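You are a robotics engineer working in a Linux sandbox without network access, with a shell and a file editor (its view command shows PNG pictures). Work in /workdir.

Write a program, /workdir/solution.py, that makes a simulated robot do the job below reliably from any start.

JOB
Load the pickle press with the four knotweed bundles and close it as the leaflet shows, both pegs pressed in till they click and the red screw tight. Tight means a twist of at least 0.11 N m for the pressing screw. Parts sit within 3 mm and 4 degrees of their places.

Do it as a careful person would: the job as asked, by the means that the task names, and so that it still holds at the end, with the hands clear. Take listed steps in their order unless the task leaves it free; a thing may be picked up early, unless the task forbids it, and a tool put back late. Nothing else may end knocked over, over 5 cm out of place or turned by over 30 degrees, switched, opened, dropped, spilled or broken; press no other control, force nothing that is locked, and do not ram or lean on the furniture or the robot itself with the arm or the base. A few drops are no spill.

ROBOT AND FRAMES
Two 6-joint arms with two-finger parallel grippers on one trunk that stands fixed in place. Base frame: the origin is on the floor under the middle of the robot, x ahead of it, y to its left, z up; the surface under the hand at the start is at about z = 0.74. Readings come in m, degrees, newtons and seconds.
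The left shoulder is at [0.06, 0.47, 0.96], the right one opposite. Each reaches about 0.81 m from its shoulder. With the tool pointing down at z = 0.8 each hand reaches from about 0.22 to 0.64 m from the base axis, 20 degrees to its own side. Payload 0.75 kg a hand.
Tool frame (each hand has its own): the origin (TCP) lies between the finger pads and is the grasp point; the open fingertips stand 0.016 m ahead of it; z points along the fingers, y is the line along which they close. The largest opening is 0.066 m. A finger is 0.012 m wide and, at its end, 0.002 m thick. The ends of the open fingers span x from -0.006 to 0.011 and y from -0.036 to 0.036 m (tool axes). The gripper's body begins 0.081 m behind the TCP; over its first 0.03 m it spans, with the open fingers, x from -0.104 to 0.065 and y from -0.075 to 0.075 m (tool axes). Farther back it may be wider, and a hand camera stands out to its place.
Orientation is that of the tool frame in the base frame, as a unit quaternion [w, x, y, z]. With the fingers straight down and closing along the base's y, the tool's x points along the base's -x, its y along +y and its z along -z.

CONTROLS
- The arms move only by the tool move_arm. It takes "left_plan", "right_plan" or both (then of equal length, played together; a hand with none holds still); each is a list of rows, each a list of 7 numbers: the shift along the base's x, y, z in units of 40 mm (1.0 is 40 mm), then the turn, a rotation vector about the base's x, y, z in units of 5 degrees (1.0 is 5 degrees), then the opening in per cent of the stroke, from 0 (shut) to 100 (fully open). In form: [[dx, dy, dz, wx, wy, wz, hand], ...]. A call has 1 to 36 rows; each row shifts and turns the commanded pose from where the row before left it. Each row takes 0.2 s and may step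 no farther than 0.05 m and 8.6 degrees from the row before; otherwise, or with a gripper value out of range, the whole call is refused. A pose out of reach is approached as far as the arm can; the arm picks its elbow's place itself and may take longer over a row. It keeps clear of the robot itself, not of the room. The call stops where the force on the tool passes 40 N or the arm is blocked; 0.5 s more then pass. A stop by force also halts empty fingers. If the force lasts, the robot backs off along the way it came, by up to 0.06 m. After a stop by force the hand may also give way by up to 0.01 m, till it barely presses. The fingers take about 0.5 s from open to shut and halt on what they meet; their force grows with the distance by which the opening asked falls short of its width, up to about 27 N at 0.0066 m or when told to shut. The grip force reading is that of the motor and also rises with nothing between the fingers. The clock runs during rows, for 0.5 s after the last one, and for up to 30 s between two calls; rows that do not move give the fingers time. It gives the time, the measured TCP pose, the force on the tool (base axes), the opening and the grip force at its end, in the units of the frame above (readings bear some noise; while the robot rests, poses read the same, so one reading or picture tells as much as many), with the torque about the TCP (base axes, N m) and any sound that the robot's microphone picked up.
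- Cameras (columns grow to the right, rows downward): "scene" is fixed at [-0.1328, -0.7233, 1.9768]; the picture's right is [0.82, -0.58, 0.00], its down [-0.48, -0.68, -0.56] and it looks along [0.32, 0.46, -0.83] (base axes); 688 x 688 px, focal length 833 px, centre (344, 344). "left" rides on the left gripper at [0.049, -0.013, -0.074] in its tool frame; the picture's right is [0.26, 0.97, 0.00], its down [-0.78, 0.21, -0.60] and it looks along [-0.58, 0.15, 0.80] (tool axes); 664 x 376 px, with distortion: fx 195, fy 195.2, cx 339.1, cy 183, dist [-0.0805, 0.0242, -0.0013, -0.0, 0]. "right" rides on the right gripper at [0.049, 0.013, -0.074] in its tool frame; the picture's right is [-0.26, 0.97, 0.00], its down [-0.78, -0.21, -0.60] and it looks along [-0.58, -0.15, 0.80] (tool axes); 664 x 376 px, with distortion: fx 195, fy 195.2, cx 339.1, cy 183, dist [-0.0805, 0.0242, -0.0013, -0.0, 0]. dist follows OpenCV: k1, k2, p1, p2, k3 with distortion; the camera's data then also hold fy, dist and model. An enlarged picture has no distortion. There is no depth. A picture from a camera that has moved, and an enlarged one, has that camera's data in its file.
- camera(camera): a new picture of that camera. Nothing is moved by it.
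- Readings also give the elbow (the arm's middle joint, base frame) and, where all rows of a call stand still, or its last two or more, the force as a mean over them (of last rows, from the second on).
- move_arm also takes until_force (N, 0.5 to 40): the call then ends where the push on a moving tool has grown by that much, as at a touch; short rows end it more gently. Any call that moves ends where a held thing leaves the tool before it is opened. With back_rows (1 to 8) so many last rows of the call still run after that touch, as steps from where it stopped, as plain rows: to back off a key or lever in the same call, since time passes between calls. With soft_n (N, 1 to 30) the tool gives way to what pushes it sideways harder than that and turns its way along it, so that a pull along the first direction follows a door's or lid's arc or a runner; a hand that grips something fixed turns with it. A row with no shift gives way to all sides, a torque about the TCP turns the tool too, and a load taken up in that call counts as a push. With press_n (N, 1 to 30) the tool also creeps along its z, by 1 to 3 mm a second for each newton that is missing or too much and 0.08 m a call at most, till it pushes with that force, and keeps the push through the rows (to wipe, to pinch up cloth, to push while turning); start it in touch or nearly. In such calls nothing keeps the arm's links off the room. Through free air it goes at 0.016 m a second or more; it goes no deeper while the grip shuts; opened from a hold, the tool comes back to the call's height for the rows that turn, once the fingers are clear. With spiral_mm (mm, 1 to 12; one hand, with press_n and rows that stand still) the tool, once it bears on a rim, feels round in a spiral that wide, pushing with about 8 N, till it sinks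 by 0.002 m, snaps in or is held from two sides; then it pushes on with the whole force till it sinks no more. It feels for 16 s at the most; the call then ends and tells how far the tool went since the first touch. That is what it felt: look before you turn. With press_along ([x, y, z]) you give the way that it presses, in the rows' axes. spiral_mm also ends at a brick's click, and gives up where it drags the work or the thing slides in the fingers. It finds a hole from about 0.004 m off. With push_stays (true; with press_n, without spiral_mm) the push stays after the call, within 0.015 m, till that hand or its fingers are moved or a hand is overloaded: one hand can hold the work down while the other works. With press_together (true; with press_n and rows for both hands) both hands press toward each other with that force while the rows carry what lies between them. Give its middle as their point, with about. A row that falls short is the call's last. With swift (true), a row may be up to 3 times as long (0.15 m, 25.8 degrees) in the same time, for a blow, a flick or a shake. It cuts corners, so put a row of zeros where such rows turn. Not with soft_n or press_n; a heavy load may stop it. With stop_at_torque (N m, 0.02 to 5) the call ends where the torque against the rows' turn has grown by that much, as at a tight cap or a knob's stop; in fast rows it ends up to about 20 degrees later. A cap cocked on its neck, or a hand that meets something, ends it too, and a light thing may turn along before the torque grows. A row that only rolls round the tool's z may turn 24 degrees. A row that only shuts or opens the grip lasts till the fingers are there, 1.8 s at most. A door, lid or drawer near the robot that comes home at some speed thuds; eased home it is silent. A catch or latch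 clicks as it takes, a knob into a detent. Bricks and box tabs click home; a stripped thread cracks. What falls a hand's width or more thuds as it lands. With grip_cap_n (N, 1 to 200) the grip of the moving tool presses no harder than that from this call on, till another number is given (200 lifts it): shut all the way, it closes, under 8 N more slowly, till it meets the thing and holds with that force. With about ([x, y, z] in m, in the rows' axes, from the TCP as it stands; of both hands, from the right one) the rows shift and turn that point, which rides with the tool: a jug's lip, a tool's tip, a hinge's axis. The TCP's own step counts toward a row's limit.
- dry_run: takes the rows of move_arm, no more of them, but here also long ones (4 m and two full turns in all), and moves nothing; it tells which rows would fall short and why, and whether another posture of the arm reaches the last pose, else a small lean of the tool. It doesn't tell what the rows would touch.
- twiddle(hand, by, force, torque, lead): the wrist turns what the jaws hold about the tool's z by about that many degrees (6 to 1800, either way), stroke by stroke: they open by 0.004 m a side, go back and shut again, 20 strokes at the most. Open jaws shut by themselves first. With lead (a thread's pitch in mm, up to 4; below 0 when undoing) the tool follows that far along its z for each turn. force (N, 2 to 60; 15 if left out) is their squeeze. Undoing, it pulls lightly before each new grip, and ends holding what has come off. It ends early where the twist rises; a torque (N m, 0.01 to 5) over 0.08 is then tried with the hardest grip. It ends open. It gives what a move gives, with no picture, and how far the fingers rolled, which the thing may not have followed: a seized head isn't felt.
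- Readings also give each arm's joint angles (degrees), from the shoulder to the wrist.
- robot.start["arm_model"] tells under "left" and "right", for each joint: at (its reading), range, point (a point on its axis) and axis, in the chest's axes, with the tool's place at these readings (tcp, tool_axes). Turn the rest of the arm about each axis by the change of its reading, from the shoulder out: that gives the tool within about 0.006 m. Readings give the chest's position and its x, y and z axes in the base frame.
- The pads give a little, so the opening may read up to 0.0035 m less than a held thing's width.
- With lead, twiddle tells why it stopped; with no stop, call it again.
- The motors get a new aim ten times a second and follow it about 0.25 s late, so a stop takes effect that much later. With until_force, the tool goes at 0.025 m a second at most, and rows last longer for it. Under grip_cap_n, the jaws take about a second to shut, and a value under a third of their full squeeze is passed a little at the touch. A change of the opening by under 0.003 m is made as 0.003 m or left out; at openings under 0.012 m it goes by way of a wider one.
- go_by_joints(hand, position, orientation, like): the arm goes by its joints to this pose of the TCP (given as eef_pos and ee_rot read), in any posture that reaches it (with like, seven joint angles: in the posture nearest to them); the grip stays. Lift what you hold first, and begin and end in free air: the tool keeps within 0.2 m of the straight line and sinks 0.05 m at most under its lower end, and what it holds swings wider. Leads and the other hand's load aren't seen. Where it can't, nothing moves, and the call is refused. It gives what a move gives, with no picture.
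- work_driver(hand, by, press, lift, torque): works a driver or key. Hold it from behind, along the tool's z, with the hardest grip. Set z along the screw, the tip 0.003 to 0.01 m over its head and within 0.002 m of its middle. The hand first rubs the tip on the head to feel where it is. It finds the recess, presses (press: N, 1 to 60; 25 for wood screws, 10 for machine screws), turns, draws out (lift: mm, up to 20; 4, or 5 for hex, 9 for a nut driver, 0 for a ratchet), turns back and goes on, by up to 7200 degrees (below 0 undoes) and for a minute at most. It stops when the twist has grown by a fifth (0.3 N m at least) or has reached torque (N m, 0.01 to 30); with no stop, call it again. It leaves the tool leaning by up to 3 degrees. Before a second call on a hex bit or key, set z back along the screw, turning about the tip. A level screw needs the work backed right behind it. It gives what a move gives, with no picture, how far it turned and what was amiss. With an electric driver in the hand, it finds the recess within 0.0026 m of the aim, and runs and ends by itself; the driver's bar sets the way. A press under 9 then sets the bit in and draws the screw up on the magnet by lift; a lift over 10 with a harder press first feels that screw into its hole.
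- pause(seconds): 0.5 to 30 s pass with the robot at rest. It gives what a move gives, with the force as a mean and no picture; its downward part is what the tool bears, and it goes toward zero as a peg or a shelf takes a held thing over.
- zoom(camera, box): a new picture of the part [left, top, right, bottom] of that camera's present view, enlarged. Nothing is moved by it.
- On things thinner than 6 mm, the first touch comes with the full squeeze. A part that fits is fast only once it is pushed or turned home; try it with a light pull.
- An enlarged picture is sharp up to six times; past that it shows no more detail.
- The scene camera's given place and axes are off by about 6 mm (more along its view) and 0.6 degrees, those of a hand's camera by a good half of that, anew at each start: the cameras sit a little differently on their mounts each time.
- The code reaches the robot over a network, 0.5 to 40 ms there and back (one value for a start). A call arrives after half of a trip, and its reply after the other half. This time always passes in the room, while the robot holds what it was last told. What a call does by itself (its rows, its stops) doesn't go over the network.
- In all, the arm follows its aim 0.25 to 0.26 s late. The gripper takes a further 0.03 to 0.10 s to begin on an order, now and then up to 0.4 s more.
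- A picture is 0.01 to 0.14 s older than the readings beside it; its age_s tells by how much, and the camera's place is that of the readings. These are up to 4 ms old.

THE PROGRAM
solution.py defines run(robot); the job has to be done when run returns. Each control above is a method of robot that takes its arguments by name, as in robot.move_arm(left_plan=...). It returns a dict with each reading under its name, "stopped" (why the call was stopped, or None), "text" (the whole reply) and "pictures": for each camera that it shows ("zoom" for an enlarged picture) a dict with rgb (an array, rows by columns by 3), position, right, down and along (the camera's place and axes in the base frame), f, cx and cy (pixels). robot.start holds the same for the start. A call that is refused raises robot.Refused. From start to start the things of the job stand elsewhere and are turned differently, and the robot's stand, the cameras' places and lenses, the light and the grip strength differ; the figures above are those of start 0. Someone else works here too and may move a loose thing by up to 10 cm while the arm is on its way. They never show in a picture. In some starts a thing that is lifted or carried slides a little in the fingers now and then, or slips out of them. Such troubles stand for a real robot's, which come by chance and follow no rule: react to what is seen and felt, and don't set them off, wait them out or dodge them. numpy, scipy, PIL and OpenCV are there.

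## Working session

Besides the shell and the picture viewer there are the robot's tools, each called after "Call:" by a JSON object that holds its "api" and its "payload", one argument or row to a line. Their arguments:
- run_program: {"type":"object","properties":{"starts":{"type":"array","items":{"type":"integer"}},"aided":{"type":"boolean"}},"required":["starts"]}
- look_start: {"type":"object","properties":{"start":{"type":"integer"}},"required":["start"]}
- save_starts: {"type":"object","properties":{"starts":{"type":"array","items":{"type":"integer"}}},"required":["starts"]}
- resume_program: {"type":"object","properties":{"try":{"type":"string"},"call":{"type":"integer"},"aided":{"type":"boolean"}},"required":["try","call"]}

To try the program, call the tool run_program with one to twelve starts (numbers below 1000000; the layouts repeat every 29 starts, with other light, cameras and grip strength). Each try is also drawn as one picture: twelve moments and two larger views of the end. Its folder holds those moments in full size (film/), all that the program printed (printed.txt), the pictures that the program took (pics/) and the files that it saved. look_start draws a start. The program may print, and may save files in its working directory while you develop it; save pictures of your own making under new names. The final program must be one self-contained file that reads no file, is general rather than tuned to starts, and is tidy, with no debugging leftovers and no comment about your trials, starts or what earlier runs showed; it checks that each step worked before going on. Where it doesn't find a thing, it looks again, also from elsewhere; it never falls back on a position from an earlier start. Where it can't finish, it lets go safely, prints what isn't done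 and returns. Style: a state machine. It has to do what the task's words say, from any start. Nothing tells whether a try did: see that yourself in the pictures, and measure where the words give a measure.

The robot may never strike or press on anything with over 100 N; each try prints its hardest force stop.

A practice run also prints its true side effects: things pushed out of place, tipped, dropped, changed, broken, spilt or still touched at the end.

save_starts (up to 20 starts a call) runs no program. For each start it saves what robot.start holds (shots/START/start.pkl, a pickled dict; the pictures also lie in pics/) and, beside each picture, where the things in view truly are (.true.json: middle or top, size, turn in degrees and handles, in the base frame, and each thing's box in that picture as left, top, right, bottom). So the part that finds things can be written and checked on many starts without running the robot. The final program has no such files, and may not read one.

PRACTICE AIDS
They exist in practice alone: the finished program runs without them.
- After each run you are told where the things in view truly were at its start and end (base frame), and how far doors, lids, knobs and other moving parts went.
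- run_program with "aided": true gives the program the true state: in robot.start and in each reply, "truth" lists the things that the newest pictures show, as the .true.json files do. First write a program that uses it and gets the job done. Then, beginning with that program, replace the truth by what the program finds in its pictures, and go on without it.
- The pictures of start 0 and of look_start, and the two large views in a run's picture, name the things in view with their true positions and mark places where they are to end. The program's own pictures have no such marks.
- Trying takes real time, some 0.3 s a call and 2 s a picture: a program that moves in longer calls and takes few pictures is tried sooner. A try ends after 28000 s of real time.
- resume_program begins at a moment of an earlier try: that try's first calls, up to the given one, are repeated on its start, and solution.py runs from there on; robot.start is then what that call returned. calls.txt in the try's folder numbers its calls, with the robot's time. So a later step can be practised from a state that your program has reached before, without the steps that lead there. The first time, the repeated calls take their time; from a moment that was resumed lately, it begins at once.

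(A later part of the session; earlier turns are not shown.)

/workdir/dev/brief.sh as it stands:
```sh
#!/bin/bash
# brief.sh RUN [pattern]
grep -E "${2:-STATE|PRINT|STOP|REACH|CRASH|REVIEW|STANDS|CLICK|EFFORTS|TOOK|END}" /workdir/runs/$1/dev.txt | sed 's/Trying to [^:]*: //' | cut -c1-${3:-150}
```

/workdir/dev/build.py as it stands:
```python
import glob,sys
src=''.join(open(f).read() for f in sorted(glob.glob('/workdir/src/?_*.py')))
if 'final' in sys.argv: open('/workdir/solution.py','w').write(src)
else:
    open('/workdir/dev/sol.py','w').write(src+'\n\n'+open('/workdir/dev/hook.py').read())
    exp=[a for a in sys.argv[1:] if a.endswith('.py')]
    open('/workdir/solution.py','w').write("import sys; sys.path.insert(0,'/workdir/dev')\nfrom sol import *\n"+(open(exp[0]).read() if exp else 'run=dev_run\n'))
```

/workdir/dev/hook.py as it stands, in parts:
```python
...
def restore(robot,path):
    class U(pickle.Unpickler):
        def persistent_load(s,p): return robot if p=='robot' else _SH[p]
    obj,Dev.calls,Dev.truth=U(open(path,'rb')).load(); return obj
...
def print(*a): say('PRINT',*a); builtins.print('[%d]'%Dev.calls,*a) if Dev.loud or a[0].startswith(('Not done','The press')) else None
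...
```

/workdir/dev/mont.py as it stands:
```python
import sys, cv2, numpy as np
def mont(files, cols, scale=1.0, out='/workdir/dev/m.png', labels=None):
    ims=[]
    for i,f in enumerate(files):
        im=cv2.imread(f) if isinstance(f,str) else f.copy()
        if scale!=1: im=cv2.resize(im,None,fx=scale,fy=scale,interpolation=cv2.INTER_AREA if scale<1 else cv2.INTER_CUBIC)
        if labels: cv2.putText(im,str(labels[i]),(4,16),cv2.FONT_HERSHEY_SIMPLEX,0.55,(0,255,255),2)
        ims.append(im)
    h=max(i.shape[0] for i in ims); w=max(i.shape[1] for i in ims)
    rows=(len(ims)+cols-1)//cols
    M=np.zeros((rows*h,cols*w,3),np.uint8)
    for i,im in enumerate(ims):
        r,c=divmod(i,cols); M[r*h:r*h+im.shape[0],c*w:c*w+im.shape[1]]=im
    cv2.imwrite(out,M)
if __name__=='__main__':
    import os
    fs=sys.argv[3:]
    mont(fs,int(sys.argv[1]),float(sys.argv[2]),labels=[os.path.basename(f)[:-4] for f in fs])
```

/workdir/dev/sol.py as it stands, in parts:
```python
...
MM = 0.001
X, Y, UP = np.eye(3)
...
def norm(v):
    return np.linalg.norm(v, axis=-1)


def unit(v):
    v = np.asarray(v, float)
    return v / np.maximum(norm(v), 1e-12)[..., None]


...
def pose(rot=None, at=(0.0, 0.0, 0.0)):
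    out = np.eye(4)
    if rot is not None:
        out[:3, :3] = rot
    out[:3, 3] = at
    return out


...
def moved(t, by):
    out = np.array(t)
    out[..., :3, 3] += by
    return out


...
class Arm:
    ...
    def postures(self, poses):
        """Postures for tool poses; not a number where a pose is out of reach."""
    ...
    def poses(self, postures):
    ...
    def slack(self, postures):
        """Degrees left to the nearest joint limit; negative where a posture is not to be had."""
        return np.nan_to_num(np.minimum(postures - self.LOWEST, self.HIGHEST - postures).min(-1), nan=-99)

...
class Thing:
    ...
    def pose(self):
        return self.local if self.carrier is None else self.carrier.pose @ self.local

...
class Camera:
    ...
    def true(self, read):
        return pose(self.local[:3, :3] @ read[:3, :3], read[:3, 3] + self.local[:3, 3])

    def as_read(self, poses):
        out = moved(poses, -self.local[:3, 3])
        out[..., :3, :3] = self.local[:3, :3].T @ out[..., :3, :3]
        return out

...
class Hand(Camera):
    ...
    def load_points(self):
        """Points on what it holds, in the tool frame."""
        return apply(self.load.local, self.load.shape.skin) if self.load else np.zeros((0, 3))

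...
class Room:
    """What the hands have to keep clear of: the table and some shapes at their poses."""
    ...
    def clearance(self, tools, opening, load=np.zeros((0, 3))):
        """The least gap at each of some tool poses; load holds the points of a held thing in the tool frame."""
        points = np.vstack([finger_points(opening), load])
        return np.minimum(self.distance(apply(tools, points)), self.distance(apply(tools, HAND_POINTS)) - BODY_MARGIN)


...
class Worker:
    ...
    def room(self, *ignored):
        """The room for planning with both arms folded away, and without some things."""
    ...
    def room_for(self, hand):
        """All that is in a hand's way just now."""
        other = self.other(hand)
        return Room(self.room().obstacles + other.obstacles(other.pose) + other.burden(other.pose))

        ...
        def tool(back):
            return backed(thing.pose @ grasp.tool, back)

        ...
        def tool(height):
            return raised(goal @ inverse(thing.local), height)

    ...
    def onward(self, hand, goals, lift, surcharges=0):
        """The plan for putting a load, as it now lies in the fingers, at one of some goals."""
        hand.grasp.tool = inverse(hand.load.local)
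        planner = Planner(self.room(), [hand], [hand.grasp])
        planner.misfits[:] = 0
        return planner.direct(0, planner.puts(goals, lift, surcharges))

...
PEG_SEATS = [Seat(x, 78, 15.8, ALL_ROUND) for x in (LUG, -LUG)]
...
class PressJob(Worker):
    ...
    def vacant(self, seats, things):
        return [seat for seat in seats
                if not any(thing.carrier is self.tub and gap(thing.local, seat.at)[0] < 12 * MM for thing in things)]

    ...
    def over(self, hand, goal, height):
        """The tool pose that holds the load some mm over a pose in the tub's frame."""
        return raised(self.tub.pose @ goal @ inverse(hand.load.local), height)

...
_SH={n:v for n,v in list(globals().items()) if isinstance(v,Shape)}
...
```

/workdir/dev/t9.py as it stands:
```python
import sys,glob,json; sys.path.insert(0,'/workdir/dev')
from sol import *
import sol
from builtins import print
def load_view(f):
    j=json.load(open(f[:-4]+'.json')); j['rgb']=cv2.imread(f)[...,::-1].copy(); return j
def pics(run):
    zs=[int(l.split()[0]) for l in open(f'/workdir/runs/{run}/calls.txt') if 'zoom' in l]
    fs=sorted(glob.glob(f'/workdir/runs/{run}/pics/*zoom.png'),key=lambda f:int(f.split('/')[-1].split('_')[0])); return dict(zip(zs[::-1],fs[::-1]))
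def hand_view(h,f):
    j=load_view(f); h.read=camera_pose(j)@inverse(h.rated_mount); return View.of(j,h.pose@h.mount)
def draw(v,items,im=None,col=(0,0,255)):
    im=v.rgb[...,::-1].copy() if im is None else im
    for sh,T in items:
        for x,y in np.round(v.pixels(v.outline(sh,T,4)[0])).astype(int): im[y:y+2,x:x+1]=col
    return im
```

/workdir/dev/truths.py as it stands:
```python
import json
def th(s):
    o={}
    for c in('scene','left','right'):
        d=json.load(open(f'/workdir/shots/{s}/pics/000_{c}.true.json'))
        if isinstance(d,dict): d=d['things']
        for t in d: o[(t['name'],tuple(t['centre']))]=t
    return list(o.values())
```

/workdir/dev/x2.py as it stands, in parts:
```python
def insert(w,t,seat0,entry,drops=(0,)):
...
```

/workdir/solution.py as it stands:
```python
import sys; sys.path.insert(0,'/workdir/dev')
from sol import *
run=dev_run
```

```bash
cd /workdir; cat dev/u1.py | head -40; ls runs/044_start12/*.pkl; python3 dev/build.py; grep -n "STATE PEGS" -A14 runs/044_start12/dev.txt | cut -c1-200 | sed -n 1,70p
```

```text
import sys,re; sys.path.insert(0,'/workdir/dev')
from t9 import *
def run_ctx(run):
    cks=sorted(glob.glob(f'/workdir/runs/{run}/ck_*.pkl'),key=lambda f:int(f.split('_')[-1][:-4]))
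    jobs=[(int(f.split('_')[-1][:-4]),f) for f in cks]
    return pics(run),jobs
def job_at(jobs,call,after=False):
    f=[f for c,f in jobs if c<=call][-1] if not after else [f for c,f in jobs if c>=call][0]
    return restore(None,f)[0]
def rect(v,at,z,half=(22,52),ppm=8):
    xs=np.arange(-half[0]*ppm,half[0]*ppm)/ppm; ys=np.arange(-half[1]*ppm,half[1]*ppm)/ppm
    G=np.stack(np.meshgrid(xs,ys),-1); zz=z(G[...,0]) if callable(z) else np.full(G.shape[:2],z)
    P=np.dstack([G,zz])*MM
    return cv2.remap(v.rgb[...,::-1].copy(),v.project(apply(at,P.reshape(-1,3))).reshape(*G.shape).astype(np.float32),None,cv2.INTER_CUBIC)
def top(x):
    return np.max([cz+np.sqrt(np.maximum(4.93**2-(x-cx)**2,0))-20*(abs(x-cx)>4.93) for cx,cz in ((-10,0),(10,0),(-5,8.66),(5,8.66))]+[0*x],axis=0)
if __name__=='__main__':
  out=[]
  for run in ('044_start4','044_start2','044_start12','044_start1'):
    P,jobs=run_ctx(run); L=open(f'/workdir/runs/{run}/dev.txt').read().split('\n'); n=0
    for i,l in enumerate(L):
        m=re.match(r'\[(\d+) \d+\]  measure (left|right) bundle span (\d+)/.* shown (\S+)',l)
        if m and int(m[3])>=10 and float(m[4])>.9 and n<4 and int(m[1])>jobs[2][0] and int(m[1]) in P:
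            c=int(m[1]); job=job_at(jobs,c); h=[h for h in job.hands if h.name==m[2]][0]; v=hand_view(h,P[c])
            b=min([b for b in job.bundles if b.known],key=lambda b:norm(v.project(b.pose[:3,3])-v.size/2))
            pr=spread((15,15,2),(1,1,4)); g=Eyes.seek(v,BUNDLE,[turned(b.pose,UP,a) for a in (-4,0,4)],.02)
            f=Fit(v.coarser(300),BUNDLE,b.pose,pr,g); im=rect(v,f.pose,top,ppm=6)
            for y in (-44,-26,0,26,44): im[(52+y)*6,::4]=(0,0,255)
            cv2.putText(im,'%s %d %.2f'%(run[9:],c,f.match),(2,14),0,.5,(0,255,255)); out.append(im); n+=1
  out+= [out[0]*0]*(16-len(out))
  cv2.imwrite('/workdir/dev/m.png',np.vstack([np.hstack(out[:8]),np.hstack(out[8:16])]))
runs/044_start12/ck_BUNDLES_181.pkl
runs/044_start12/ck_BUNDLES_235.pkl
runs/044_start12/ck_BUNDLES_274.pkl
runs/044_start12/ck_BUNDLES_332.pkl
runs/044_start12/ck_BUNDLES_376.pkl
runs/044_start12/ck_GRID_132.pkl
runs/044_start12/ck_LID_441.pkl
runs/044_start12/ck_PEGS_475.pkl
runs/044_start12/ck_PEGS_539.pkl
runs/044_start12/ck_PEGS_560.pkl
runs/044_start12/ck_PEGS_579.pkl
runs/044_start12/ck_PEGS_624.pkl
runs/044_start12/ck_PEGS_627.pkl
runs/044_start12/ck_PEGS_630.pkl
runs/044_start12/ck_PEGS_631.pkl
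runs/044_start12/ck_PLATE_376.pkl
runs/044_start12/ck_PLATE_397.pkl
runs/044_start12/ck_SURVEY_0.pkl
runs/044_start12/ck_TUB_104.pkl
623:[475 711] STATE PEGS t 573 cpu 181
624-[475 711] direct 4.7
625-[475 711] direct 9.4
626-[475 711] direct 4.7
627-[476 718] travel left [0.1  0.23 1.  ] q [-82. 103. 113.   0.  77.  -3.] bias [ 5.2 -8.7 -0.4 -0.9  0.1 -1.1]
628-[477 719] line right [334.2  66.7 856.3] lag [0.7 0.2 6.4] F [-1.3 -3.6  0.8] w 42.5
629-[478 720] grip right 33.0 -> 33.1 0.0
630-[480 729] travel right [ 0.35 -0.38  0.82] q [  2.  72. 134.  74.  30.  91.] bias [-1.1 -8.7  0.6 -0.9 -0.9  1.3]
631-[481 729]  measure right peg span 29/5 match 0.99 shown 1.00 surp 2.1 [ -4.  -17.5   5.6   1.   -0.5  -0.8] err [ -3.7 -16.5   2.8] yaw 0.4
632-[482 729]  measure right peg span 5/2 match 0.98 shown 1.00 surp 0.7 [ 0.2 -0.4  0.8  1.   0.3 -0.1] err [-3.1 -4.8  2. ] yaw 0.9
633-[483 731] travel right [ 0.35 -0.37  0.81] q [ -1.  67. 134.  84.  31.  79.] bias [ 0.2  2.8  0.2 -1.1 -0.3  1.9]
634-[485 735] settle right lag [ 1.  -0.5  1. ] trim [ 0.1  0.6 -0.1  0.5  0.2 -0.3]
635-[486 735]  measure right peg span 7/2 match 0.98 shown 0.99 surp 0.5 [ 0.3 -0.7  0.4  0.  -0.2  0. ] err [-3.  -5.2  1.7] yaw 0.9
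636-[487 737] settle right lag [ 0.1 -0.6 -0.3] trim [ 0.1  0.6 -0.1  0.5  0.2 -0.3]
637-[488 739] line right [ 367.3 -348.2  766.7] lag [0.4 0.1 1.2] F [-1.6 -0.4  2.2] w 33.1
--
699:[539 799] STATE PEGS t 626 cpu 188
700-[540 807] travel right [ 0.09 -0.24  1.  ] q [ 83. 103. 114.   1.  79.   2.] bias [-1.5 -2.6 -1.2 -1.6 -1.4  1.5]
701-[541 810] travel left [0.32 0.1  0.93] q [-56.  67.  91.   2.  50.  -7.] bias [ 5.6  0.2 -2.7  1.6  1.  -0.1]
702-[542 810]  measure left tub span 14/3 match 0.96 shown 0.65 surp 1.5 [ 0.7  5.2 -1.8  1.   0.2  0.5] err [ 3.4 -3.7 -2. ] yaw 1.2
703-[543 812] grip left 2.0 -> 2.2 0.1
704-[544 814] travel left [0.44 0.05 0.87] q [-49.  41.  61.   1.  56.   0.] bias [ 4.6 -1.8 -1.3  0.7  0.8 -0.5]
705-[545 814]  measure left tub span 12/2 match 0.97 shown 0.28 surp 0.4 [-0.9 -0.8 -0.7  0.1  0.1  0. ] err [ 1.8 -9.6 -0.8] yaw 0.8
706-[550 824] settle left lag [-0.2 -0.4  1.3] trim [-0.2  0.3 -0.5  1.  -0.1 -0.7]
707-[551 826] line left [437.2  45.3 848.1] lag [-0.9  0.5 -2.1] F [0.8 0.6 7.5] w 2.2
708-[552 827] line left [437.9  44.  848. ] lag [-1.6  1.8 -5. ] F [ 1.9 -1.5 10.4] w 2.2
709-[553 829] line left [438.6  43.3 847.9] lag [-2.3  2.5 -7.9] F [ 1.9 -1.6 13.3] w 2.2
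710-[554 830] line left [438.7  43.1 847.8] lag [ -2.4   2.7 -10.8] F [ 0.9 -0.4 13.9] w 2.2
711-[555 832] line left [439.4  42.1 847.6] lag [ -3.1   3.7 -13.6] F [ 1.1  1.1 15.5] w 2.2
712-[556 833] line left [439.2  42.2 845.9] lag [ -2.9   3.6 -14.9] F [-0.2  0.4 16.4] w 2.2
713-[557 835] KEY heard snap
--
719:[560 838] STATE PEGS t 642 cpu 189
720-[560 838] direct 9.5
721-[560 838] relay 7.0
722-[561 842] grip left 43.0 -> 42.8 0.0
723-[562 849] travel left [0.6  0.17 0.82] q [-34.  33.  62.  28.  35. 131.] bias [ 5.1 -1.1 -0.6  0.7  0.7 -0.7]
724-[563 849]  measure left peg span 25/7 match 0.23 shown 0.98 surp 1.0 [-0.8 -1.1  0.1 -0.2  0.   2. ] err [214.3 119.3 -69. ] yaw 64.2
725-[563 849]   UNSEEN left peg
726-[568 849] cands [0.32 0.29 0.28] t 652
727-[569 849]  measure left peg span 10/15 match 0.37 shown 1.00 surp 0.3 [-0.1 -1.1 -1.7  0.1 -0.1 -0.4] err [159.3 121.5 -70.8] yaw 52.1
728-[569 849] confirm peg False [0.6  0.18 0.75]
729-[570 849]  measure left peg span 10/15 match 0.42 shown 0.82 surp 0.7 [ 0.4 -0.2  5.  -0.   0.   3.1] err [157.6 138.2 -64. ] yaw 65.3
730-[570 849] confirm peg False [0.59 0.2  0.75]
731-[571 849]  measure left peg span 10/15 match 0.49 shown 1.00 surp 0.4 [-4.3 -5.7  2.  -0.  -0.1  7.3] err [268.7 188.  -66.9] yaw -42.3
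732-[571 849] confirm peg False [0.7  0.25 0.75]
733-[571 849] PRINT Trying to press both pegs in till they click: the peg is not where it was
--
740:[579 855] STATE PEGS t 661 cpu 197
741-[579 855] direct inf
742-[579 855] relay 8.5
743-[580 864] grip right 43.0 -> 43.6 0.1
744-[581 869] travel right [ 0.62 -0.24  0.82] q [  30.   29.   52.  -30.   53. -109.] bias [-1.4 -2.7 -1.4 -1.5 -1.3  1.5]
745-[582 869]  measure right peg span 26/5 match 0.94 shown 1.00 surp 1.3 [-4.7 -9.5 -1.7 -0.2  0.2  0.2] err [ 2.6  0.6 -1.7] yaw -89.6
746-[583 869]  measure right peg span 4/2 match 0.95 shown 1.00 surp 0.3 [ 0.  -0.1 -0.4  0.1  0.   0. ] err [ 5.2  7.5 -0.3] yaw -89.8
747-[584 871] travel right [ 0.63 -0.25  0.8 ] q [  28.   27.   53.  -31.   49. -109.] bias [ 1.1  4.2  0.1 -1.3 -1.5  1.4]
748-[586 875] settle right lag [-0.5 -0.2  0.1] trim [-0.1  0.8 -1.1  0.3  0.5 -0.7]
749-[587 875]  measure right peg span 4/1 match 0.98 shown 1.00 surp 0.9 [-0.3 -0.5 -0.9  0.1 -0.5  0.1] err [ 4.9  7.1 -0.8] yaw -89.7
750-[591 883] settle right lag [-0.1  0.7 -0.2] trim [-0.1  0.9 -0.9 -0.   0.3 -0.3]
751-[592 885] line right [ 652.2 -262.3  759.3] lag [-0.2  0.9 -0.4] F [-7.3 -3.8  2.1] w 43.6
752-[593 885]  measure right peg span 3/1 match 0.94 shown 0.88 surp 0.5 [-0.1  0.2 -0.5  0.1 -0.2 -0. ] err [ 4.9  7.5 -0.5] yaw -90.0
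753-[594 886] grip right 0.0 -> 29.9 32.8
754-[595 888] line right [ 650.2 -264.5  775.4] lag [2.9 2.6 8.8] F [ 5.6  2.7 -3.7] w 29.9
--
792:[624 932] STATE PEGS t 700 cpu 207
793-[625 932]  measure right peg span 3/3 match 0.74 shown 0.67 surp 1.2 [-0.6 -0.3 -1.2 -0.1  0.   0.2] err [ 6.6  0.  -2.7] yaw -1.1
794-[625 932] inhand right True [-0.  -0.2  0.2  0.2 -0.  -0. ]
795-[625 932] direct 2.7
796-[626 939] travel left [0.21 0.2  0.97] q [-76. 100. 124.  32.  46. -62.] bias [ 6.3 -1.7  1.2 -1.6  0.1 -0.7]
797-[627 939]  measure left tub span 32/9 match 0.95 shown 0.95 surp 2.4 [  1.2 -18.3  11.1  -3.   -0.5  -1. ] err [  5.  -25.   11.2] yaw -0.1
```

```bash
cd /workdir; sed -n 754,830p runs/044_start12/dev.txt | cut -c1-170; cat dev/t9.py | head -12; cat dev/base.py
```

```text
[595 888] line right [ 650.2 -264.5  775.4] lag [2.9 2.6 8.8] F [ 5.6  2.7 -3.7] w 29.9
[596 888]  measure right peg span 3/9 match 0.88 shown 0.67 surp 2.1 [ 1.  -1.3 -1.1 -0.4 -0.1  0.4] err [ 5.3  7.7 -1.5] yaw 27.7
[596 888] inhand right True [-1.3  0.7  0.9 -0.   0.6 -0.5]
[596 888] TOOK peg right yaw lean roll 0 32 0 cost 8.5
[597 893] travel right [ 0.29 -0.37  0.79] q [ 32.  57. 113. -15.  62. -18.] bias [ 1.7  4.5  1.1 -1.5 -0.9  1.2]
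[598 893]  measure right peg span 3/2 match 0.76 shown 0.66 surp 1.9 [ 0.4  0.6 -0.6 -0.4 -0.4 -0.1] err [ 6.3 -0.3 -0.3] yaw 26.9
[598 893] inhand right True [-0.4 -0.  -0.1  0.4  0.1  0.3]
[600 897] settle right lag [ 0.1 -0.2  0.4] trim [-0.1  0.7 -0.2 -0.1  0.1 -0. ]
[601 897]  measure right peg span 3/2 match 0.73 shown 0.66 surp 1.0 [ 0.2  0.2 -0.5 -0.3 -0.4 -0.1] err [ 5.4 -0.1 -1. ] yaw 40.7
[601 897] inhand right True [-0.6  0.  -0.1  0.8  0.2  0.6]
[602 899] line right [ 291.4 -374.4  767.9] lag [-0.8  0.7  0.8] F [-1.5 -0.5  2.1] w 29.9
[603 900] line right [ 291.5 -374.6  764.7] lag [-0.9  0.9 -0. ] F [-2.7 -1.4  2.9] w 29.9
[604 902] line right [ 291.6 -374.5  760.9] lag [-1.   0.8 -0.2] F [-2.5 -1.5  5. ] w 29.9
[605 904] line right [ 292.4 -374.7  760.3] lag [-1.8  1.  -2.6] F [-3.5 -1.  12.1] w 29.9
[606 905] line right [ 292.5 -374.9  759.7] lag [-1.9  1.2 -5. ] F [-4.7 -0.4 22.1] w 29.9
[606 905] lowered -1.0
[607 907] grip right 34.8 -> 34.9 0.0
[608 909] line right [ 303.8 -355.3  798.2] lag [ 0.2  0.8 -0.1] F [-0.7  0.3 -3.8] w 34.9
[608 909] direct 4.2
[609 911] grip right 33.0 -> 31.7 0.1
[610 916] travel right [ 0.31 -0.39  0.81] q [  1.  53. 107.  21.  73.  18.] bias [ 1.7  4.5  1.1 -1.5 -0.9  1.2]
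[611 916]  measure right peg span 15/12 match 0.83 shown 0.83 surp 1.5 [ 6.3  2.8  3.4 -0.7 -1.1 -0.1] err [11.5  1.   2.5] yaw -1.0
[612 916]  measure right peg span 3/2 match 0.80 shown 0.83 surp 0.7 [ 0.3  0.3  1.3 -0.  -0.   0. ] err [ 7.6 -0.5  0.9] yaw -0.7
[613 917] travel right [ 0.33 -0.4   0.79] q [ -0.  48. 102.  20.  73.  17.] bias [-1.6  3.  -0.8 -1.7 -0.2  1.2]
[614 919] settle right lag [-0.1  0.9  0.7] trim [-0.1  0.7 -0.2 -0.1  0.1 -0. ]
[615 919]  measure right peg span 4/1 match 0.84 shown 1.00 surp 0.8 [-0.2  0.8  0.   0.1 -0.2 -0. ] err [ 7.2  0.1 -0.1] yaw -1.0
[617 923] settle right lag [-0.3  0.3 -0.1] trim [ 0.1  1.  -0.1  0.1  0.1  0. ]
[618 925] line right [ 306.8 -388.2  758.3] lag [ 0.2 -0.4 -0.7] F [ 1.2 -0.1  2.6] w 31.7
[619 925]  measure right peg span 4/1 match 0.77 shown 1.00 surp 0.3 [ 0.2  0.   0.6 -0.2  0.1  0. ] err [ 7.5 -0.3  0.5] yaw -0.6
[620 926] grip right 0.0 -> 18.4 32.9
[621 928] line right [ 306.  -387.2  783.5] lag [ 0.2 -0.4 -0.5] F [ 2.7  1.  -4. ] w 18.4
[622 928]  measure right peg span 3/9 match 0.71 shown 0.67 surp 1.2 [-1.   0.1 -1.4  0.9  1.8 -0.6] err [ 6.6  0.  -2.5] yaw -1.2
[622 928] inhand right True [-0.5 -0.2  1.  -0.3  2.   0.5]
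[622 928] TOOK peg right yaw lean roll -90 40 0 cost 4.2
[623 932] travel left [0.34 0.21 0.94] q [-26.  73. 102. -36.  64. 104.] bias [ 5.7  0.2 -0.3  0.6  0.8 -0.7]
[624 932]  measure left tub span 34/9 match 0.94 shown 0.97 surp 1.3 [-3.  10.  -6.2  2.2  0.7  0.2] err [ 0.9  2.7 -6.1] yaw 0.9
[624 932] WATCHER left
[624 932] PRINT Trying to press both pegs in till they click: the right hand has no free way
[624 932] STATE PEGS t 700 cpu 207
[625 932]  measure right peg span 3/3 match 0.74 shown 0.67 surp 1.2 [-0.6 -0.3 -1.2 -0.1  0.   0.2] err [ 6.6  0.  -2.7] yaw -1.1
[625 932] inhand right True [-0.  -0.2  0.2  0.2 -0.  -0. ]
[625 932] direct 2.7
[626 939] travel left [0.21 0.2  0.97] q [-76. 100. 124.  32.  46. -62.] bias [ 6.3 -1.7  1.2 -1.6  0.1 -0.7]
[627 939]  measure left tub span 32/9 match 0.95 shown 0.95 surp 2.4 [  1.2 -18.3  11.1  -3.   -0.5  -1. ] err [  5.  -25.   11.2] yaw -0.1
[627 939] WATCHER left
[627 939] PRINT Trying to press both pegs in till they click: the right hand has no free way
[627 939] STATE PEGS t 705 cpu 209
[628 939]  measure right peg span 3/2 match 0.74 shown 0.67 surp 1.7 [-0.9 -0.2 -1.  -0.   0.1  0. ] err [ 6.1 -0.  -2.2] yaw -1.1
[628 939] inhand right True [ 0.1 -0.2  0.2  0.1  0.   0.1]
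[628 939] direct 2.6
[629 942] travel left [0.21 0.2  0.97] q [-76. 101. 126.  34.  43. -63.] bias [ 5.8  1.  -3.   1.4  0.7  0.3]
[630 942]  measure left tub span 14/8 match 1.00 shown 0.91 surp 0.5 [-1.  -0.4 -0.2 -0.2  0.1 -0.1] err [ 2.9 -8.4 -0.1] yaw 0.8
[630 942] WATCHER left
[630 942] PRINT Trying to press both pegs in till they click: the right hand has no free way
[630 942] STATE PEGS t 709 cpu 211
[630 942] direct 2.5
[631 948] travel left [0.1  0.24 1.  ] q [-83. 102. 113.   1.  78.  -3.] bias [ 5.6  0.8 -2.9  1.5  0.6  0.2]
[631 948] PRINT Trying to press both pegs in till they click: the right hand has no free way
[631 948] STATE PEGS t 712 cpu 212
[631 948] direct 2.5
[631 948] PRINT Trying to press both pegs in till they click: the right hand has no free way
[631 948] STATE PEGS t 713 cpu 213
[631 948] direct 2.5
[631 948] PRINT Trying to press both pegs in till they click: the right hand has no free way
[631 948] direct 2.5
[631 948] direct 2.5
[631 948] direct 2.5
[631 948] PRINT Not done: press both pegs in till they click; put the screw into the lid; tighten the screw
[631 948] END t 718 cpu 218
import sys,glob,json; sys.path.insert(0,'/workdir/dev')
from sol import *
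import sol
from builtins import print
def load_view(f):
    j=json.load(open(f[:-4]+'.json')); j['rgb']=cv2.imread(f)[...,::-1].copy(); return j
def pics(run):
    zs=[int(l.split()[0]) for l in open(f'/workdir/runs/{run}/calls.txt') if 'zoom' in l]
    fs=sorted(glob.glob(f'/workdir/runs/{run}/pics/*zoom.png'),key=lambda f:int(f.split('/')[-1].split('_')[0])); return dict(zip(zs[::-1],fs[::-1]))
def hand_view(h,f):
    j=load_view(f); h.read=camera_pose(j)@inverse(h.rated_mount); return View.of(j,h.pose@h.mount)
def draw(v,items,im=None,col=(0,0,255)):
"""loads the src modules into one namespace for offline tests"""
import glob, sys, pickle, time
sys.path.insert(0,'/workdir/dev')
def load(upto='z',ns=None):
    for f in sorted(glob.glob('/workdir/src/?_*.py')):
        if f.split('/')[-1][0]<=upto: exec(compile(open(f).read(),f,'exec'),ns)
load('z',globals())
np.set_printoptions(precision=2,suppress=True,linewidth=170)
from mont import mont
from truths import th
KIND={'pickle press tub':TUB,'drain grid':GRID,'pressing plate':PLATE,'pickle press lid':LID,'knotweed bundle':BUNDLE,'locking peg':PEG,'pressing screw':SCREW,'knotweed bundle board':BUNDLE_BOARD,'pickle press board':PRESS_BOARD,'pickle press leaflet':LEAFLET}
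def truth_pose(t):
    sh=KIND[t['name']]; R=spin(UP,t['yaw'])
    if t['tilt']>45 and sh is not BUNDLE: R=R@spin(X,t['tilt'])
    T=moved(R,np.array(t['centre']))
    if sh is BUNDLE: return T
    if sh is PEG: return T@shift(z=8)
    if sh is SCREW: return T@shift(z=15.5)
    return T@shift(z=-t['size'][2]*500)
def draw(v,items,im=None,col=(0,0,255),sp=3):
    im=v.rgb[...,::-1].copy() if im is None else im
    for sh,T in items:
        P,n,hole=v.outline(sh,T,sp)
        for x,y in np.round(v.pixels(P)).astype(int): im[y,x]=col
    return im
```

```bash
cd /workdir; cat > dev/u5.py <<'E'
import sys; sys.path.insert(0,'/workdir/dev')
from t9 import *
job,st=restore(None,'/workdir/runs/044_start12/ck_PEGS_631.pkl')
hand=job.hands[1]; arm=hand.arm; seat=job.vacant(PEG_SEATS,job.pegs)[0]
plan=job.onward(hand,job.tub.pose@seat.poses,seat.entry+25,seat.surcharges); goal=seat.poses[plan.choice]
target=job.over(hand,goal,seat.entry+25); room=job.room_for(hand); load=hand.load_points()
start,g=arm.goal,arm.postures(hand.as_read(target)); print(start,g,target[:3,3],job.tub.pose[:3,3])
ends=arm.poses(np.array([start,g])); opening=max(arm.width,arm.opening)
def who(tool):
    out=[]
    for sh,at in room.obstacles:
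        r=Room([(sh,at)]); out.append((float(r.clearance(tool[None],opening,load)[0]),[n for n,v in sol._SH.items() if v is sh]))
    return sorted(out)[:2]
print([who(hand.true(e)) for e in ends])
gaps=room.clearance(np.array([hand.true(e) for e in ends]),opening,load)
inward = unit((arm.shoulder - ends[:, :3, 3]) * [1, 1, 0])
for lift, pull in [(None, 0)] + [(lift, pull) for lift in (0, 0.025, 0.05, 0.09, 0.15) for pull in (0, 0.06, 0.14)]:
    corners=[start,g]
    if lift is not None:
        rise = ends[:, 2, 3].max() + lift - ends[:, 2, 3]
        corners[1:1] = arm.postures(moved(ends, rise[:, None] * UP + pull * inward))
        if arm.slack(np.array(corners[1:3])).min() < -5: print(lift,pull,'reach',corners[1:3]); continue
    path = np.vstack([np.linspace(a, b, int((abs(b - a) * [3, 3, 2, 1, 1, 0.7]).max() / 7) + 2) for a, b in zip(corners, corners[1:])])
    tools=arm.poses(path)
    needed = (gaps - 2 * MM + 0.25 * norm(tools[:, None, :3, 3] - ends[:, :3, 3])).min(1)
    needed = np.minimum(needed, 30 * MM if hand.load else 20 * MM)
    c=room.clearance(np.array([hand.true(tool) for tool in tools]), opening, load); i=(c-needed).argmin()
    print(lift,pull,i,len(c),c[i].round(3),needed[i].round(3),tools[i][:3,3].round(3),who(hand.true(tools[i]))[0])
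E
python3 dev/u5.py
```

```text
[  2.2   49.67 107.81  22.37  67.92  16.87] [ 61.5   34.3   61.77  62.15  33.3  -83.28] [0.28 0.14 0.87] [0.36 0.1  0.74]
[[(0.02057246945798397, ['SCREW']), (0.021342630386352538, ['NEXT_TABLE'])], [(0.024995073676109314, ['LIDDED_TUB']), (0.0569964237511158, ['PLATE'])]]
None 0 21 27 -0.008 0.03 [0.35 0.04 0.83] (-0.007961772382259369, ['LIDDED_TUB'])
0 0 28 36 0.011 0.03 [0.35 0.04 0.86] (0.011193051934242249, ['LIDDED_TUB'])
0 0.06 10 46 0.004 0.03 [ 0.25 -0.41  0.87] (0.004402453899383545, ['NEXT_TABLE'])
0 0.14 14 58 -0.02 0.03 [ 0.17 -0.43  0.87] (-0.020068764686584473, ['ROBOT_BODY'])
0.025 0 8 38 0.021 0.03 [ 0.31 -0.39  0.9 ] (0.021342630386352538, ['NEXT_TABLE'])
0.025 0.06 11 47 0.004 0.03 [ 0.25 -0.41  0.9 ] (0.004402453899383545, ['NEXT_TABLE'])
0.025 0.14 17 61 -0.02 0.03 [ 0.17 -0.43  0.9 ] (-0.020068764686584473, ['ROBOT_BODY'])
0.05 0 9 40 0.021 0.03 [ 0.31 -0.39  0.92] (0.021342630386352538, ['NEXT_TABLE'])
0.05 0.06 13 50 0.004 0.03 [ 0.25 -0.41  0.92] (0.004402453899383545, ['NEXT_TABLE'])
0.05 0.14 18 62 -0.02 0.03 [ 0.17 -0.43  0.92] (-0.020068764686584473, ['ROBOT_BODY'])
0.09 0 11 44 0.021 0.03 [ 0.31 -0.39  0.96] (0.021342630386352538, ['NEXT_TABLE'])
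0.09 0.06 15 53 0.004 0.03 [ 0.25 -0.41  0.96] (0.004402453899383545, ['NEXT_TABLE'])
0.09 0.14 21 67 -0.02 0.03 [ 0.17 -0.43  0.96] (-0.020068764686584473, ['ROBOT_BODY'])
0.15 0 10 46 0.023 0.03 [ 0.32 -0.39  0.98] (0.022514219284057616, ['NEXT_TABLE'])
0.15 0.06 14 57 0.008 0.03 [ 0.27 -0.4   0.98] (0.007891530990600585, ['NEXT_TABLE'])
0.15 0.14 23 71 -0.02 0.03 [ 0.17 -0.43  1.02] (-0.020068764686584473, ['ROBOT_BODY'])
```

```bash
cd /workdir; dev/brief.sh 044_start1 "STATE|PRINT|STOP|REACH|CRASH|REVIEW|TOOK|direct|relay|lowered" 130 | sed -n 1,90p
```

```text
[0 0] STATE SURVEY t 0 cpu 0
[30 12] STATE TUB t 56 cpu 23
[30 12] STATE GRID t 66 cpu 29
[30 12] direct 2.1
[44 60] TOOK grid left yaw lean roll 90 -18 0 cost 2.1
[47 66] PRINT the left hand has no free way
[47 66] STATE GRID t 87 cpu 34
[48 66] direct 2.9
[59 82] PRINT the grid has slid in the fingers
[59 82] STATE GRID t 105 cpu 39
[60 82] direct 1.6
[89 122] lowered 49.1
[96 131] lowered 0.5
[101 136] REVIEW True grid [0.2 0.1 4.1] yaw 0.0 tilt 0.1 TRUE [1. 0. 4.] yaw 1 tilt 0
[101 136] STATE BUNDLES t 147 cpu 50
[101 136] direct 7.1
[101 136] direct 4.7
[101 136] direct 6.1
[101 136] direct 5.9
[101 136] direct 4.7
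[118 181] TOOK bundle left yaw lean roll -90 -16 -23 cost 4.7
[124 194] PRINT the tub is not to be seen
[124 194] STATE BUNDLES t 188 cpu 67
[125 194] direct 3.3
[131 204] PRINT the tub is not to be seen
[131 204] STATE BUNDLES t 196 cpu 69
[132 204] direct 3.2
[141 217] PRINT the tub is not to be seen
[142 220] STATE BUNDLES t 208 cpu 72
[142 220] direct 2.1
[153 237] lowered -4.9
[155 240] direct inf
[155 240] relay 7.1
[168 265] TOOK bundle left yaw lean roll -90 0 0 cost 7.1
[179 283] lowered -4.8
[181 287] direct inf
[181 287] relay 6.7
[194 312] TOOK bundle left yaw lean roll -90 0 0 cost 6.7
[205 326] lowered -9.6
[207 329] direct inf
[207 329] relay 9.8
[222 361] TOOK bundle left yaw lean roll 90 0 0 cost 9.8
[234 384] lowered -10.9
[236 387] PRINT the bundle does not come to lie handily
[236 387] STATE BUNDLES t 316 cpu 102
[236 387] direct 6.9
[236 387] direct inf
[236 387] direct 6.0
[236 387] direct 5.9
[236 387] direct 5.9
[250 418] TOOK bundle left yaw lean roll 90 -16 -23 cost 5.9
[257 434] PRINT the tub is not to be seen
[257 434] STATE BUNDLES t 353 cpu 118
[258 434] direct 3.1
[268 449] PRINT the tub is not to be seen
[269 452] STATE BUNDLES t 367 cpu 122
[270 452] direct 2.8
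[275 459] PRINT the tub is not to be seen
[275 459] direct 2.0
[287 479] lowered -7.2
[290 486] PRINT Not done: lay the four bundles on the grid; put the plate on the bundles; put the lid on; press both pegs in till 
```

```bash
cd /workdir; awk -F'[][ ]' '$2>=176 && $2<=222' runs/044_start1/dev.txt | cut -c1-170
```

```text
[176 279] line left [441.4 460.8 764.3] lag [1.3 0.2 0.6] F [ 0.8 -0.2  1.7] w 27.4
[177 280] line left [441.2 460.8 761.8] lag [1.5 0.2 0.1] F [ 0.9 -0.2  2.8] w 27.4
[178 282] line left [441.5 460.7 760.4] lag [ 1.2  0.3 -1.5] F [ 0.  -0.9  7.7] w 27.4
[179 283] line left [442.  460.7 760.1] lag [ 0.7  0.3 -4.2] F [-4.1  0.2 16.2] w 27.4
[179 283] lowered -4.8
[180 285] grip left 34.0 -> 33.4 0.0
[181 287] line left [442.  460.4 805. ] lag [-0.   0.5  0.1] F [ 0.2  0.  -4.3] w 33.4
[181 287] direct inf
[181 287] relay 6.7
[182 297] grip left 42.0 -> 41.4 0.2
[183 299] travel left [0.46 0.47 0.83] q [ -0.  59.  98.   0.  48. -33.] bias [ 0.2  4.2 -2.  -0.3  2.2 -1.1]
[184 299]  measure left bundle span 11/12 match 0.90 shown 1.01 surp 1.2 [-2.9  1.3  1.8  0.5 -1.3  0.1] err [-0.1  6.  -3.3] yaw -1.2
[185 300] travel left [0.49 0.49 0.81] q [  3.  52.  92.   0.  46. -30.] bias [ 0.2  4.2 -2.1 -0.5  1.8 -0.9]
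[187 305] settle left lag [-0.8  1.4  0.3] trim [ 0.  -0.7 -1.3  0.4  0.5 -0.4]
[188 305]  measure left bundle span 5/2 match 0.98 shown 0.74 surp 0.5 [-0.1 -0.5  0.7 -0.   0.5 -0. ] err [ 0.6  5.5 -3.4] yaw -1.0
[189 307] settle left lag [-0.3  0.6 -1. ] trim [ 0.  -0.7 -1.3  0.4  0.5 -0.4]
[190 309] line left [493.2 493.6 761.3] lag [-0.1  0.8  0.2] F [ 1.1 -0.4  1.4] w 41.4
[191 309]  measure left bundle span 3/1 match 1.00 shown 0.64 surp 0.7 [ 0.1 -0.3  0.5 -0.2  0.5 -0. ] err [ 0.9  5.5 -3.3] yaw -1.2
[192 310] grip left 0.0 -> 27.7 31.1
[193 312] line left [491.3 492.3 783.1] lag [2.1 1.4 2.9] F [ 1.7  0.4 -3.6] w 27.4
[194 312]  measure left bundle span 3/6 match 0.43 shown 0.50 surp 1.3 [-0.3  0.7 -0.3  0.  -0.1  0.5] err [-0.4  5.  10. ] yaw -0.5
[194 312]   refit bundle match 1.00 surp 2.5 [  3.3   2.4 -16.8   3.   -5.7   0.8] err [ 3.3  6.8 -6.4] yaw -0.3
[194 312] inhand left True [-3.5  0.5 16.2  0.5 -6.  -0.7]
[194 312] TOOK bundle left yaw lean roll -90 0 0 cost 6.7
[195 313] travel left [0.5  0.49 0.81] q [  3.  47.  83.  -2.  58. -28.] bias [ 0.3  4.4 -2.3 -0.8  1.5 -1. ]
[196 313]  measure left bundle span 4/2 match 0.96 shown 0.59 surp 0.9 [ 0.3  0.3 -1.5  0.2 -0.5 -0.1] err [ 2.1  8.4 -9.1] yaw -0.2
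[196 313] inhand left True [-0.4  0.1  0.8  0.1 -0.5  0.1]
[197 315] settle left lag [ 0.1 -0.5  0.9] trim [ 0.  -0.7 -1.3  0.4  0.5 -0.4]
[198 315]  measure left bundle span 3/2 match 0.94 shown 0.59 surp 0.4 [-0.1  0.1 -0.5  0.3 -0.  -0. ] err [ 2.3  8.4 -9.5] yaw -0.0
[198 315] inhand left True [-0.4  0.1  1.  -0.2 -0.6  0.1]
[199 317] line left [496.  492.7 784.9] lag [-0.1 -0.5  0.9] F [ 0.6 -0.1  1.3] w 27.4
[200 318] line left [495.4 492.7 780.7] lag [ 0.5 -0.5  1.1] F [-0.6  0.4  1.4] w 27.4
[201 320] line left [495.2 492.7 777.2] lag [ 0.7 -0.5  0.6] F [-0.3  0.1  2.3] w 27.4
[202 321] line left [495.4 492.7 774.2] lag [ 0.5 -0.5  0.6] F [ 0.2 -0.8  1.2] w 27.4
[203 323] line left [495.4 492.9 770.4] lag [ 0.5 -0.7  1.4] F [ 0.2 -0.6  2.4] w 27.4
[204 324] line left [495.6 493.  768.6] lag [ 0.3 -0.8  0.2] F [0.3 0.2 3.6] w 27.4
[205 326] line left [496.1 493.  768.2] lag [-0.2 -0.8 -2.4] F [-2.5  0.5 10.5] w 27.4
[205 326] lowered -9.6
[206 327] grip left 34.0 -> 34.6 0.0
[207 329] line left [500.7 496.5 811.2] lag [ 0.1 -1.   1.7] F [ 0.1  0.  -4.1] w 34.6
[207 329] direct inf
[207 329] relay 9.8
[208 338] grip left 42.0 -> 42.6 0.1
[209 346] travel left [0.47 0.48 0.82] q [  0.  54.  91.   2.  54. 146.] bias [ 0.3  4.4 -2.3 -0.8  1.5 -1. ]
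[210 346]  measure left bundle span 18/13 match 0.94 shown 1.00 surp 1.0 [-2.3 -2.1  4.6 -0.2 -0.7 -0.1] err [-0.6  5.7 -5.2] yaw -0.4
[211 346]  measure left bundle span 3/2 match 0.94 shown 1.00 surp 0.3 [ 0.1  0.1  0.4 -0.1 -0.3 -0. ] err [ 1.1  7.3 -8.7] yaw -0.4
[212 348] travel left [0.44 0.46 0.8 ] q [ -3.  57. 102.   2.  46. 143.] bias [ 2.   5.7 -6.  -0.6  1.6 -1. ]
[214 352] settle left lag [ 0.4 -0.9 -0.8] trim [ 0.3  0.2  0.7 -0.1 -2.7  0.5]
[215 352]  measure left bundle span 7/2 match 0.98 shown 0.75 surp 1.4 [ 1.  -1.8  2.5  0.4 -0.2 -0. ] err [ 2.   5.5 -6.5] yaw -0.4
[217 356] settle left lag [ 0.8 -0.1 -0.3] trim [ 0.3  0.1  1.  -0.2 -3.   0.5]
[218 358] line left [436.5 458.  755.6] lag [ 1.8 -0.2 -0.3] F [ 1.5 -0.4  2. ] w 42.6
[219 358]  measure left bundle span 3/1 match 0.93 shown 0.64 surp 0.9 [-0.2 -0.5  0.7  0.4 -0.4  0. ] err [ 0.6  6.4 -8.2] yaw 0.7
[220 360] grip left 0.0 -> 27.7 31.3
[221 361] line left [433.9 458.3 777. ] lag [2.8 0.2 2.2] F [ 3.2 -0.6 -3.8] w 27.7
[222 361]  measure left bundle span 3/6 match 0.92 shown 0.51 surp 2.5 [ 0.2 -1.4 -1.7  0.5  0.4 -1.7] err [  0.    5.2 -11.2] yaw 0.9
[222 361] inhand left True [0.4 0.9 0.3 0.6 0.5 1.6]
[222 361] TOOK bundle left yaw lean roll 90 0 0 cost 9.8
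```

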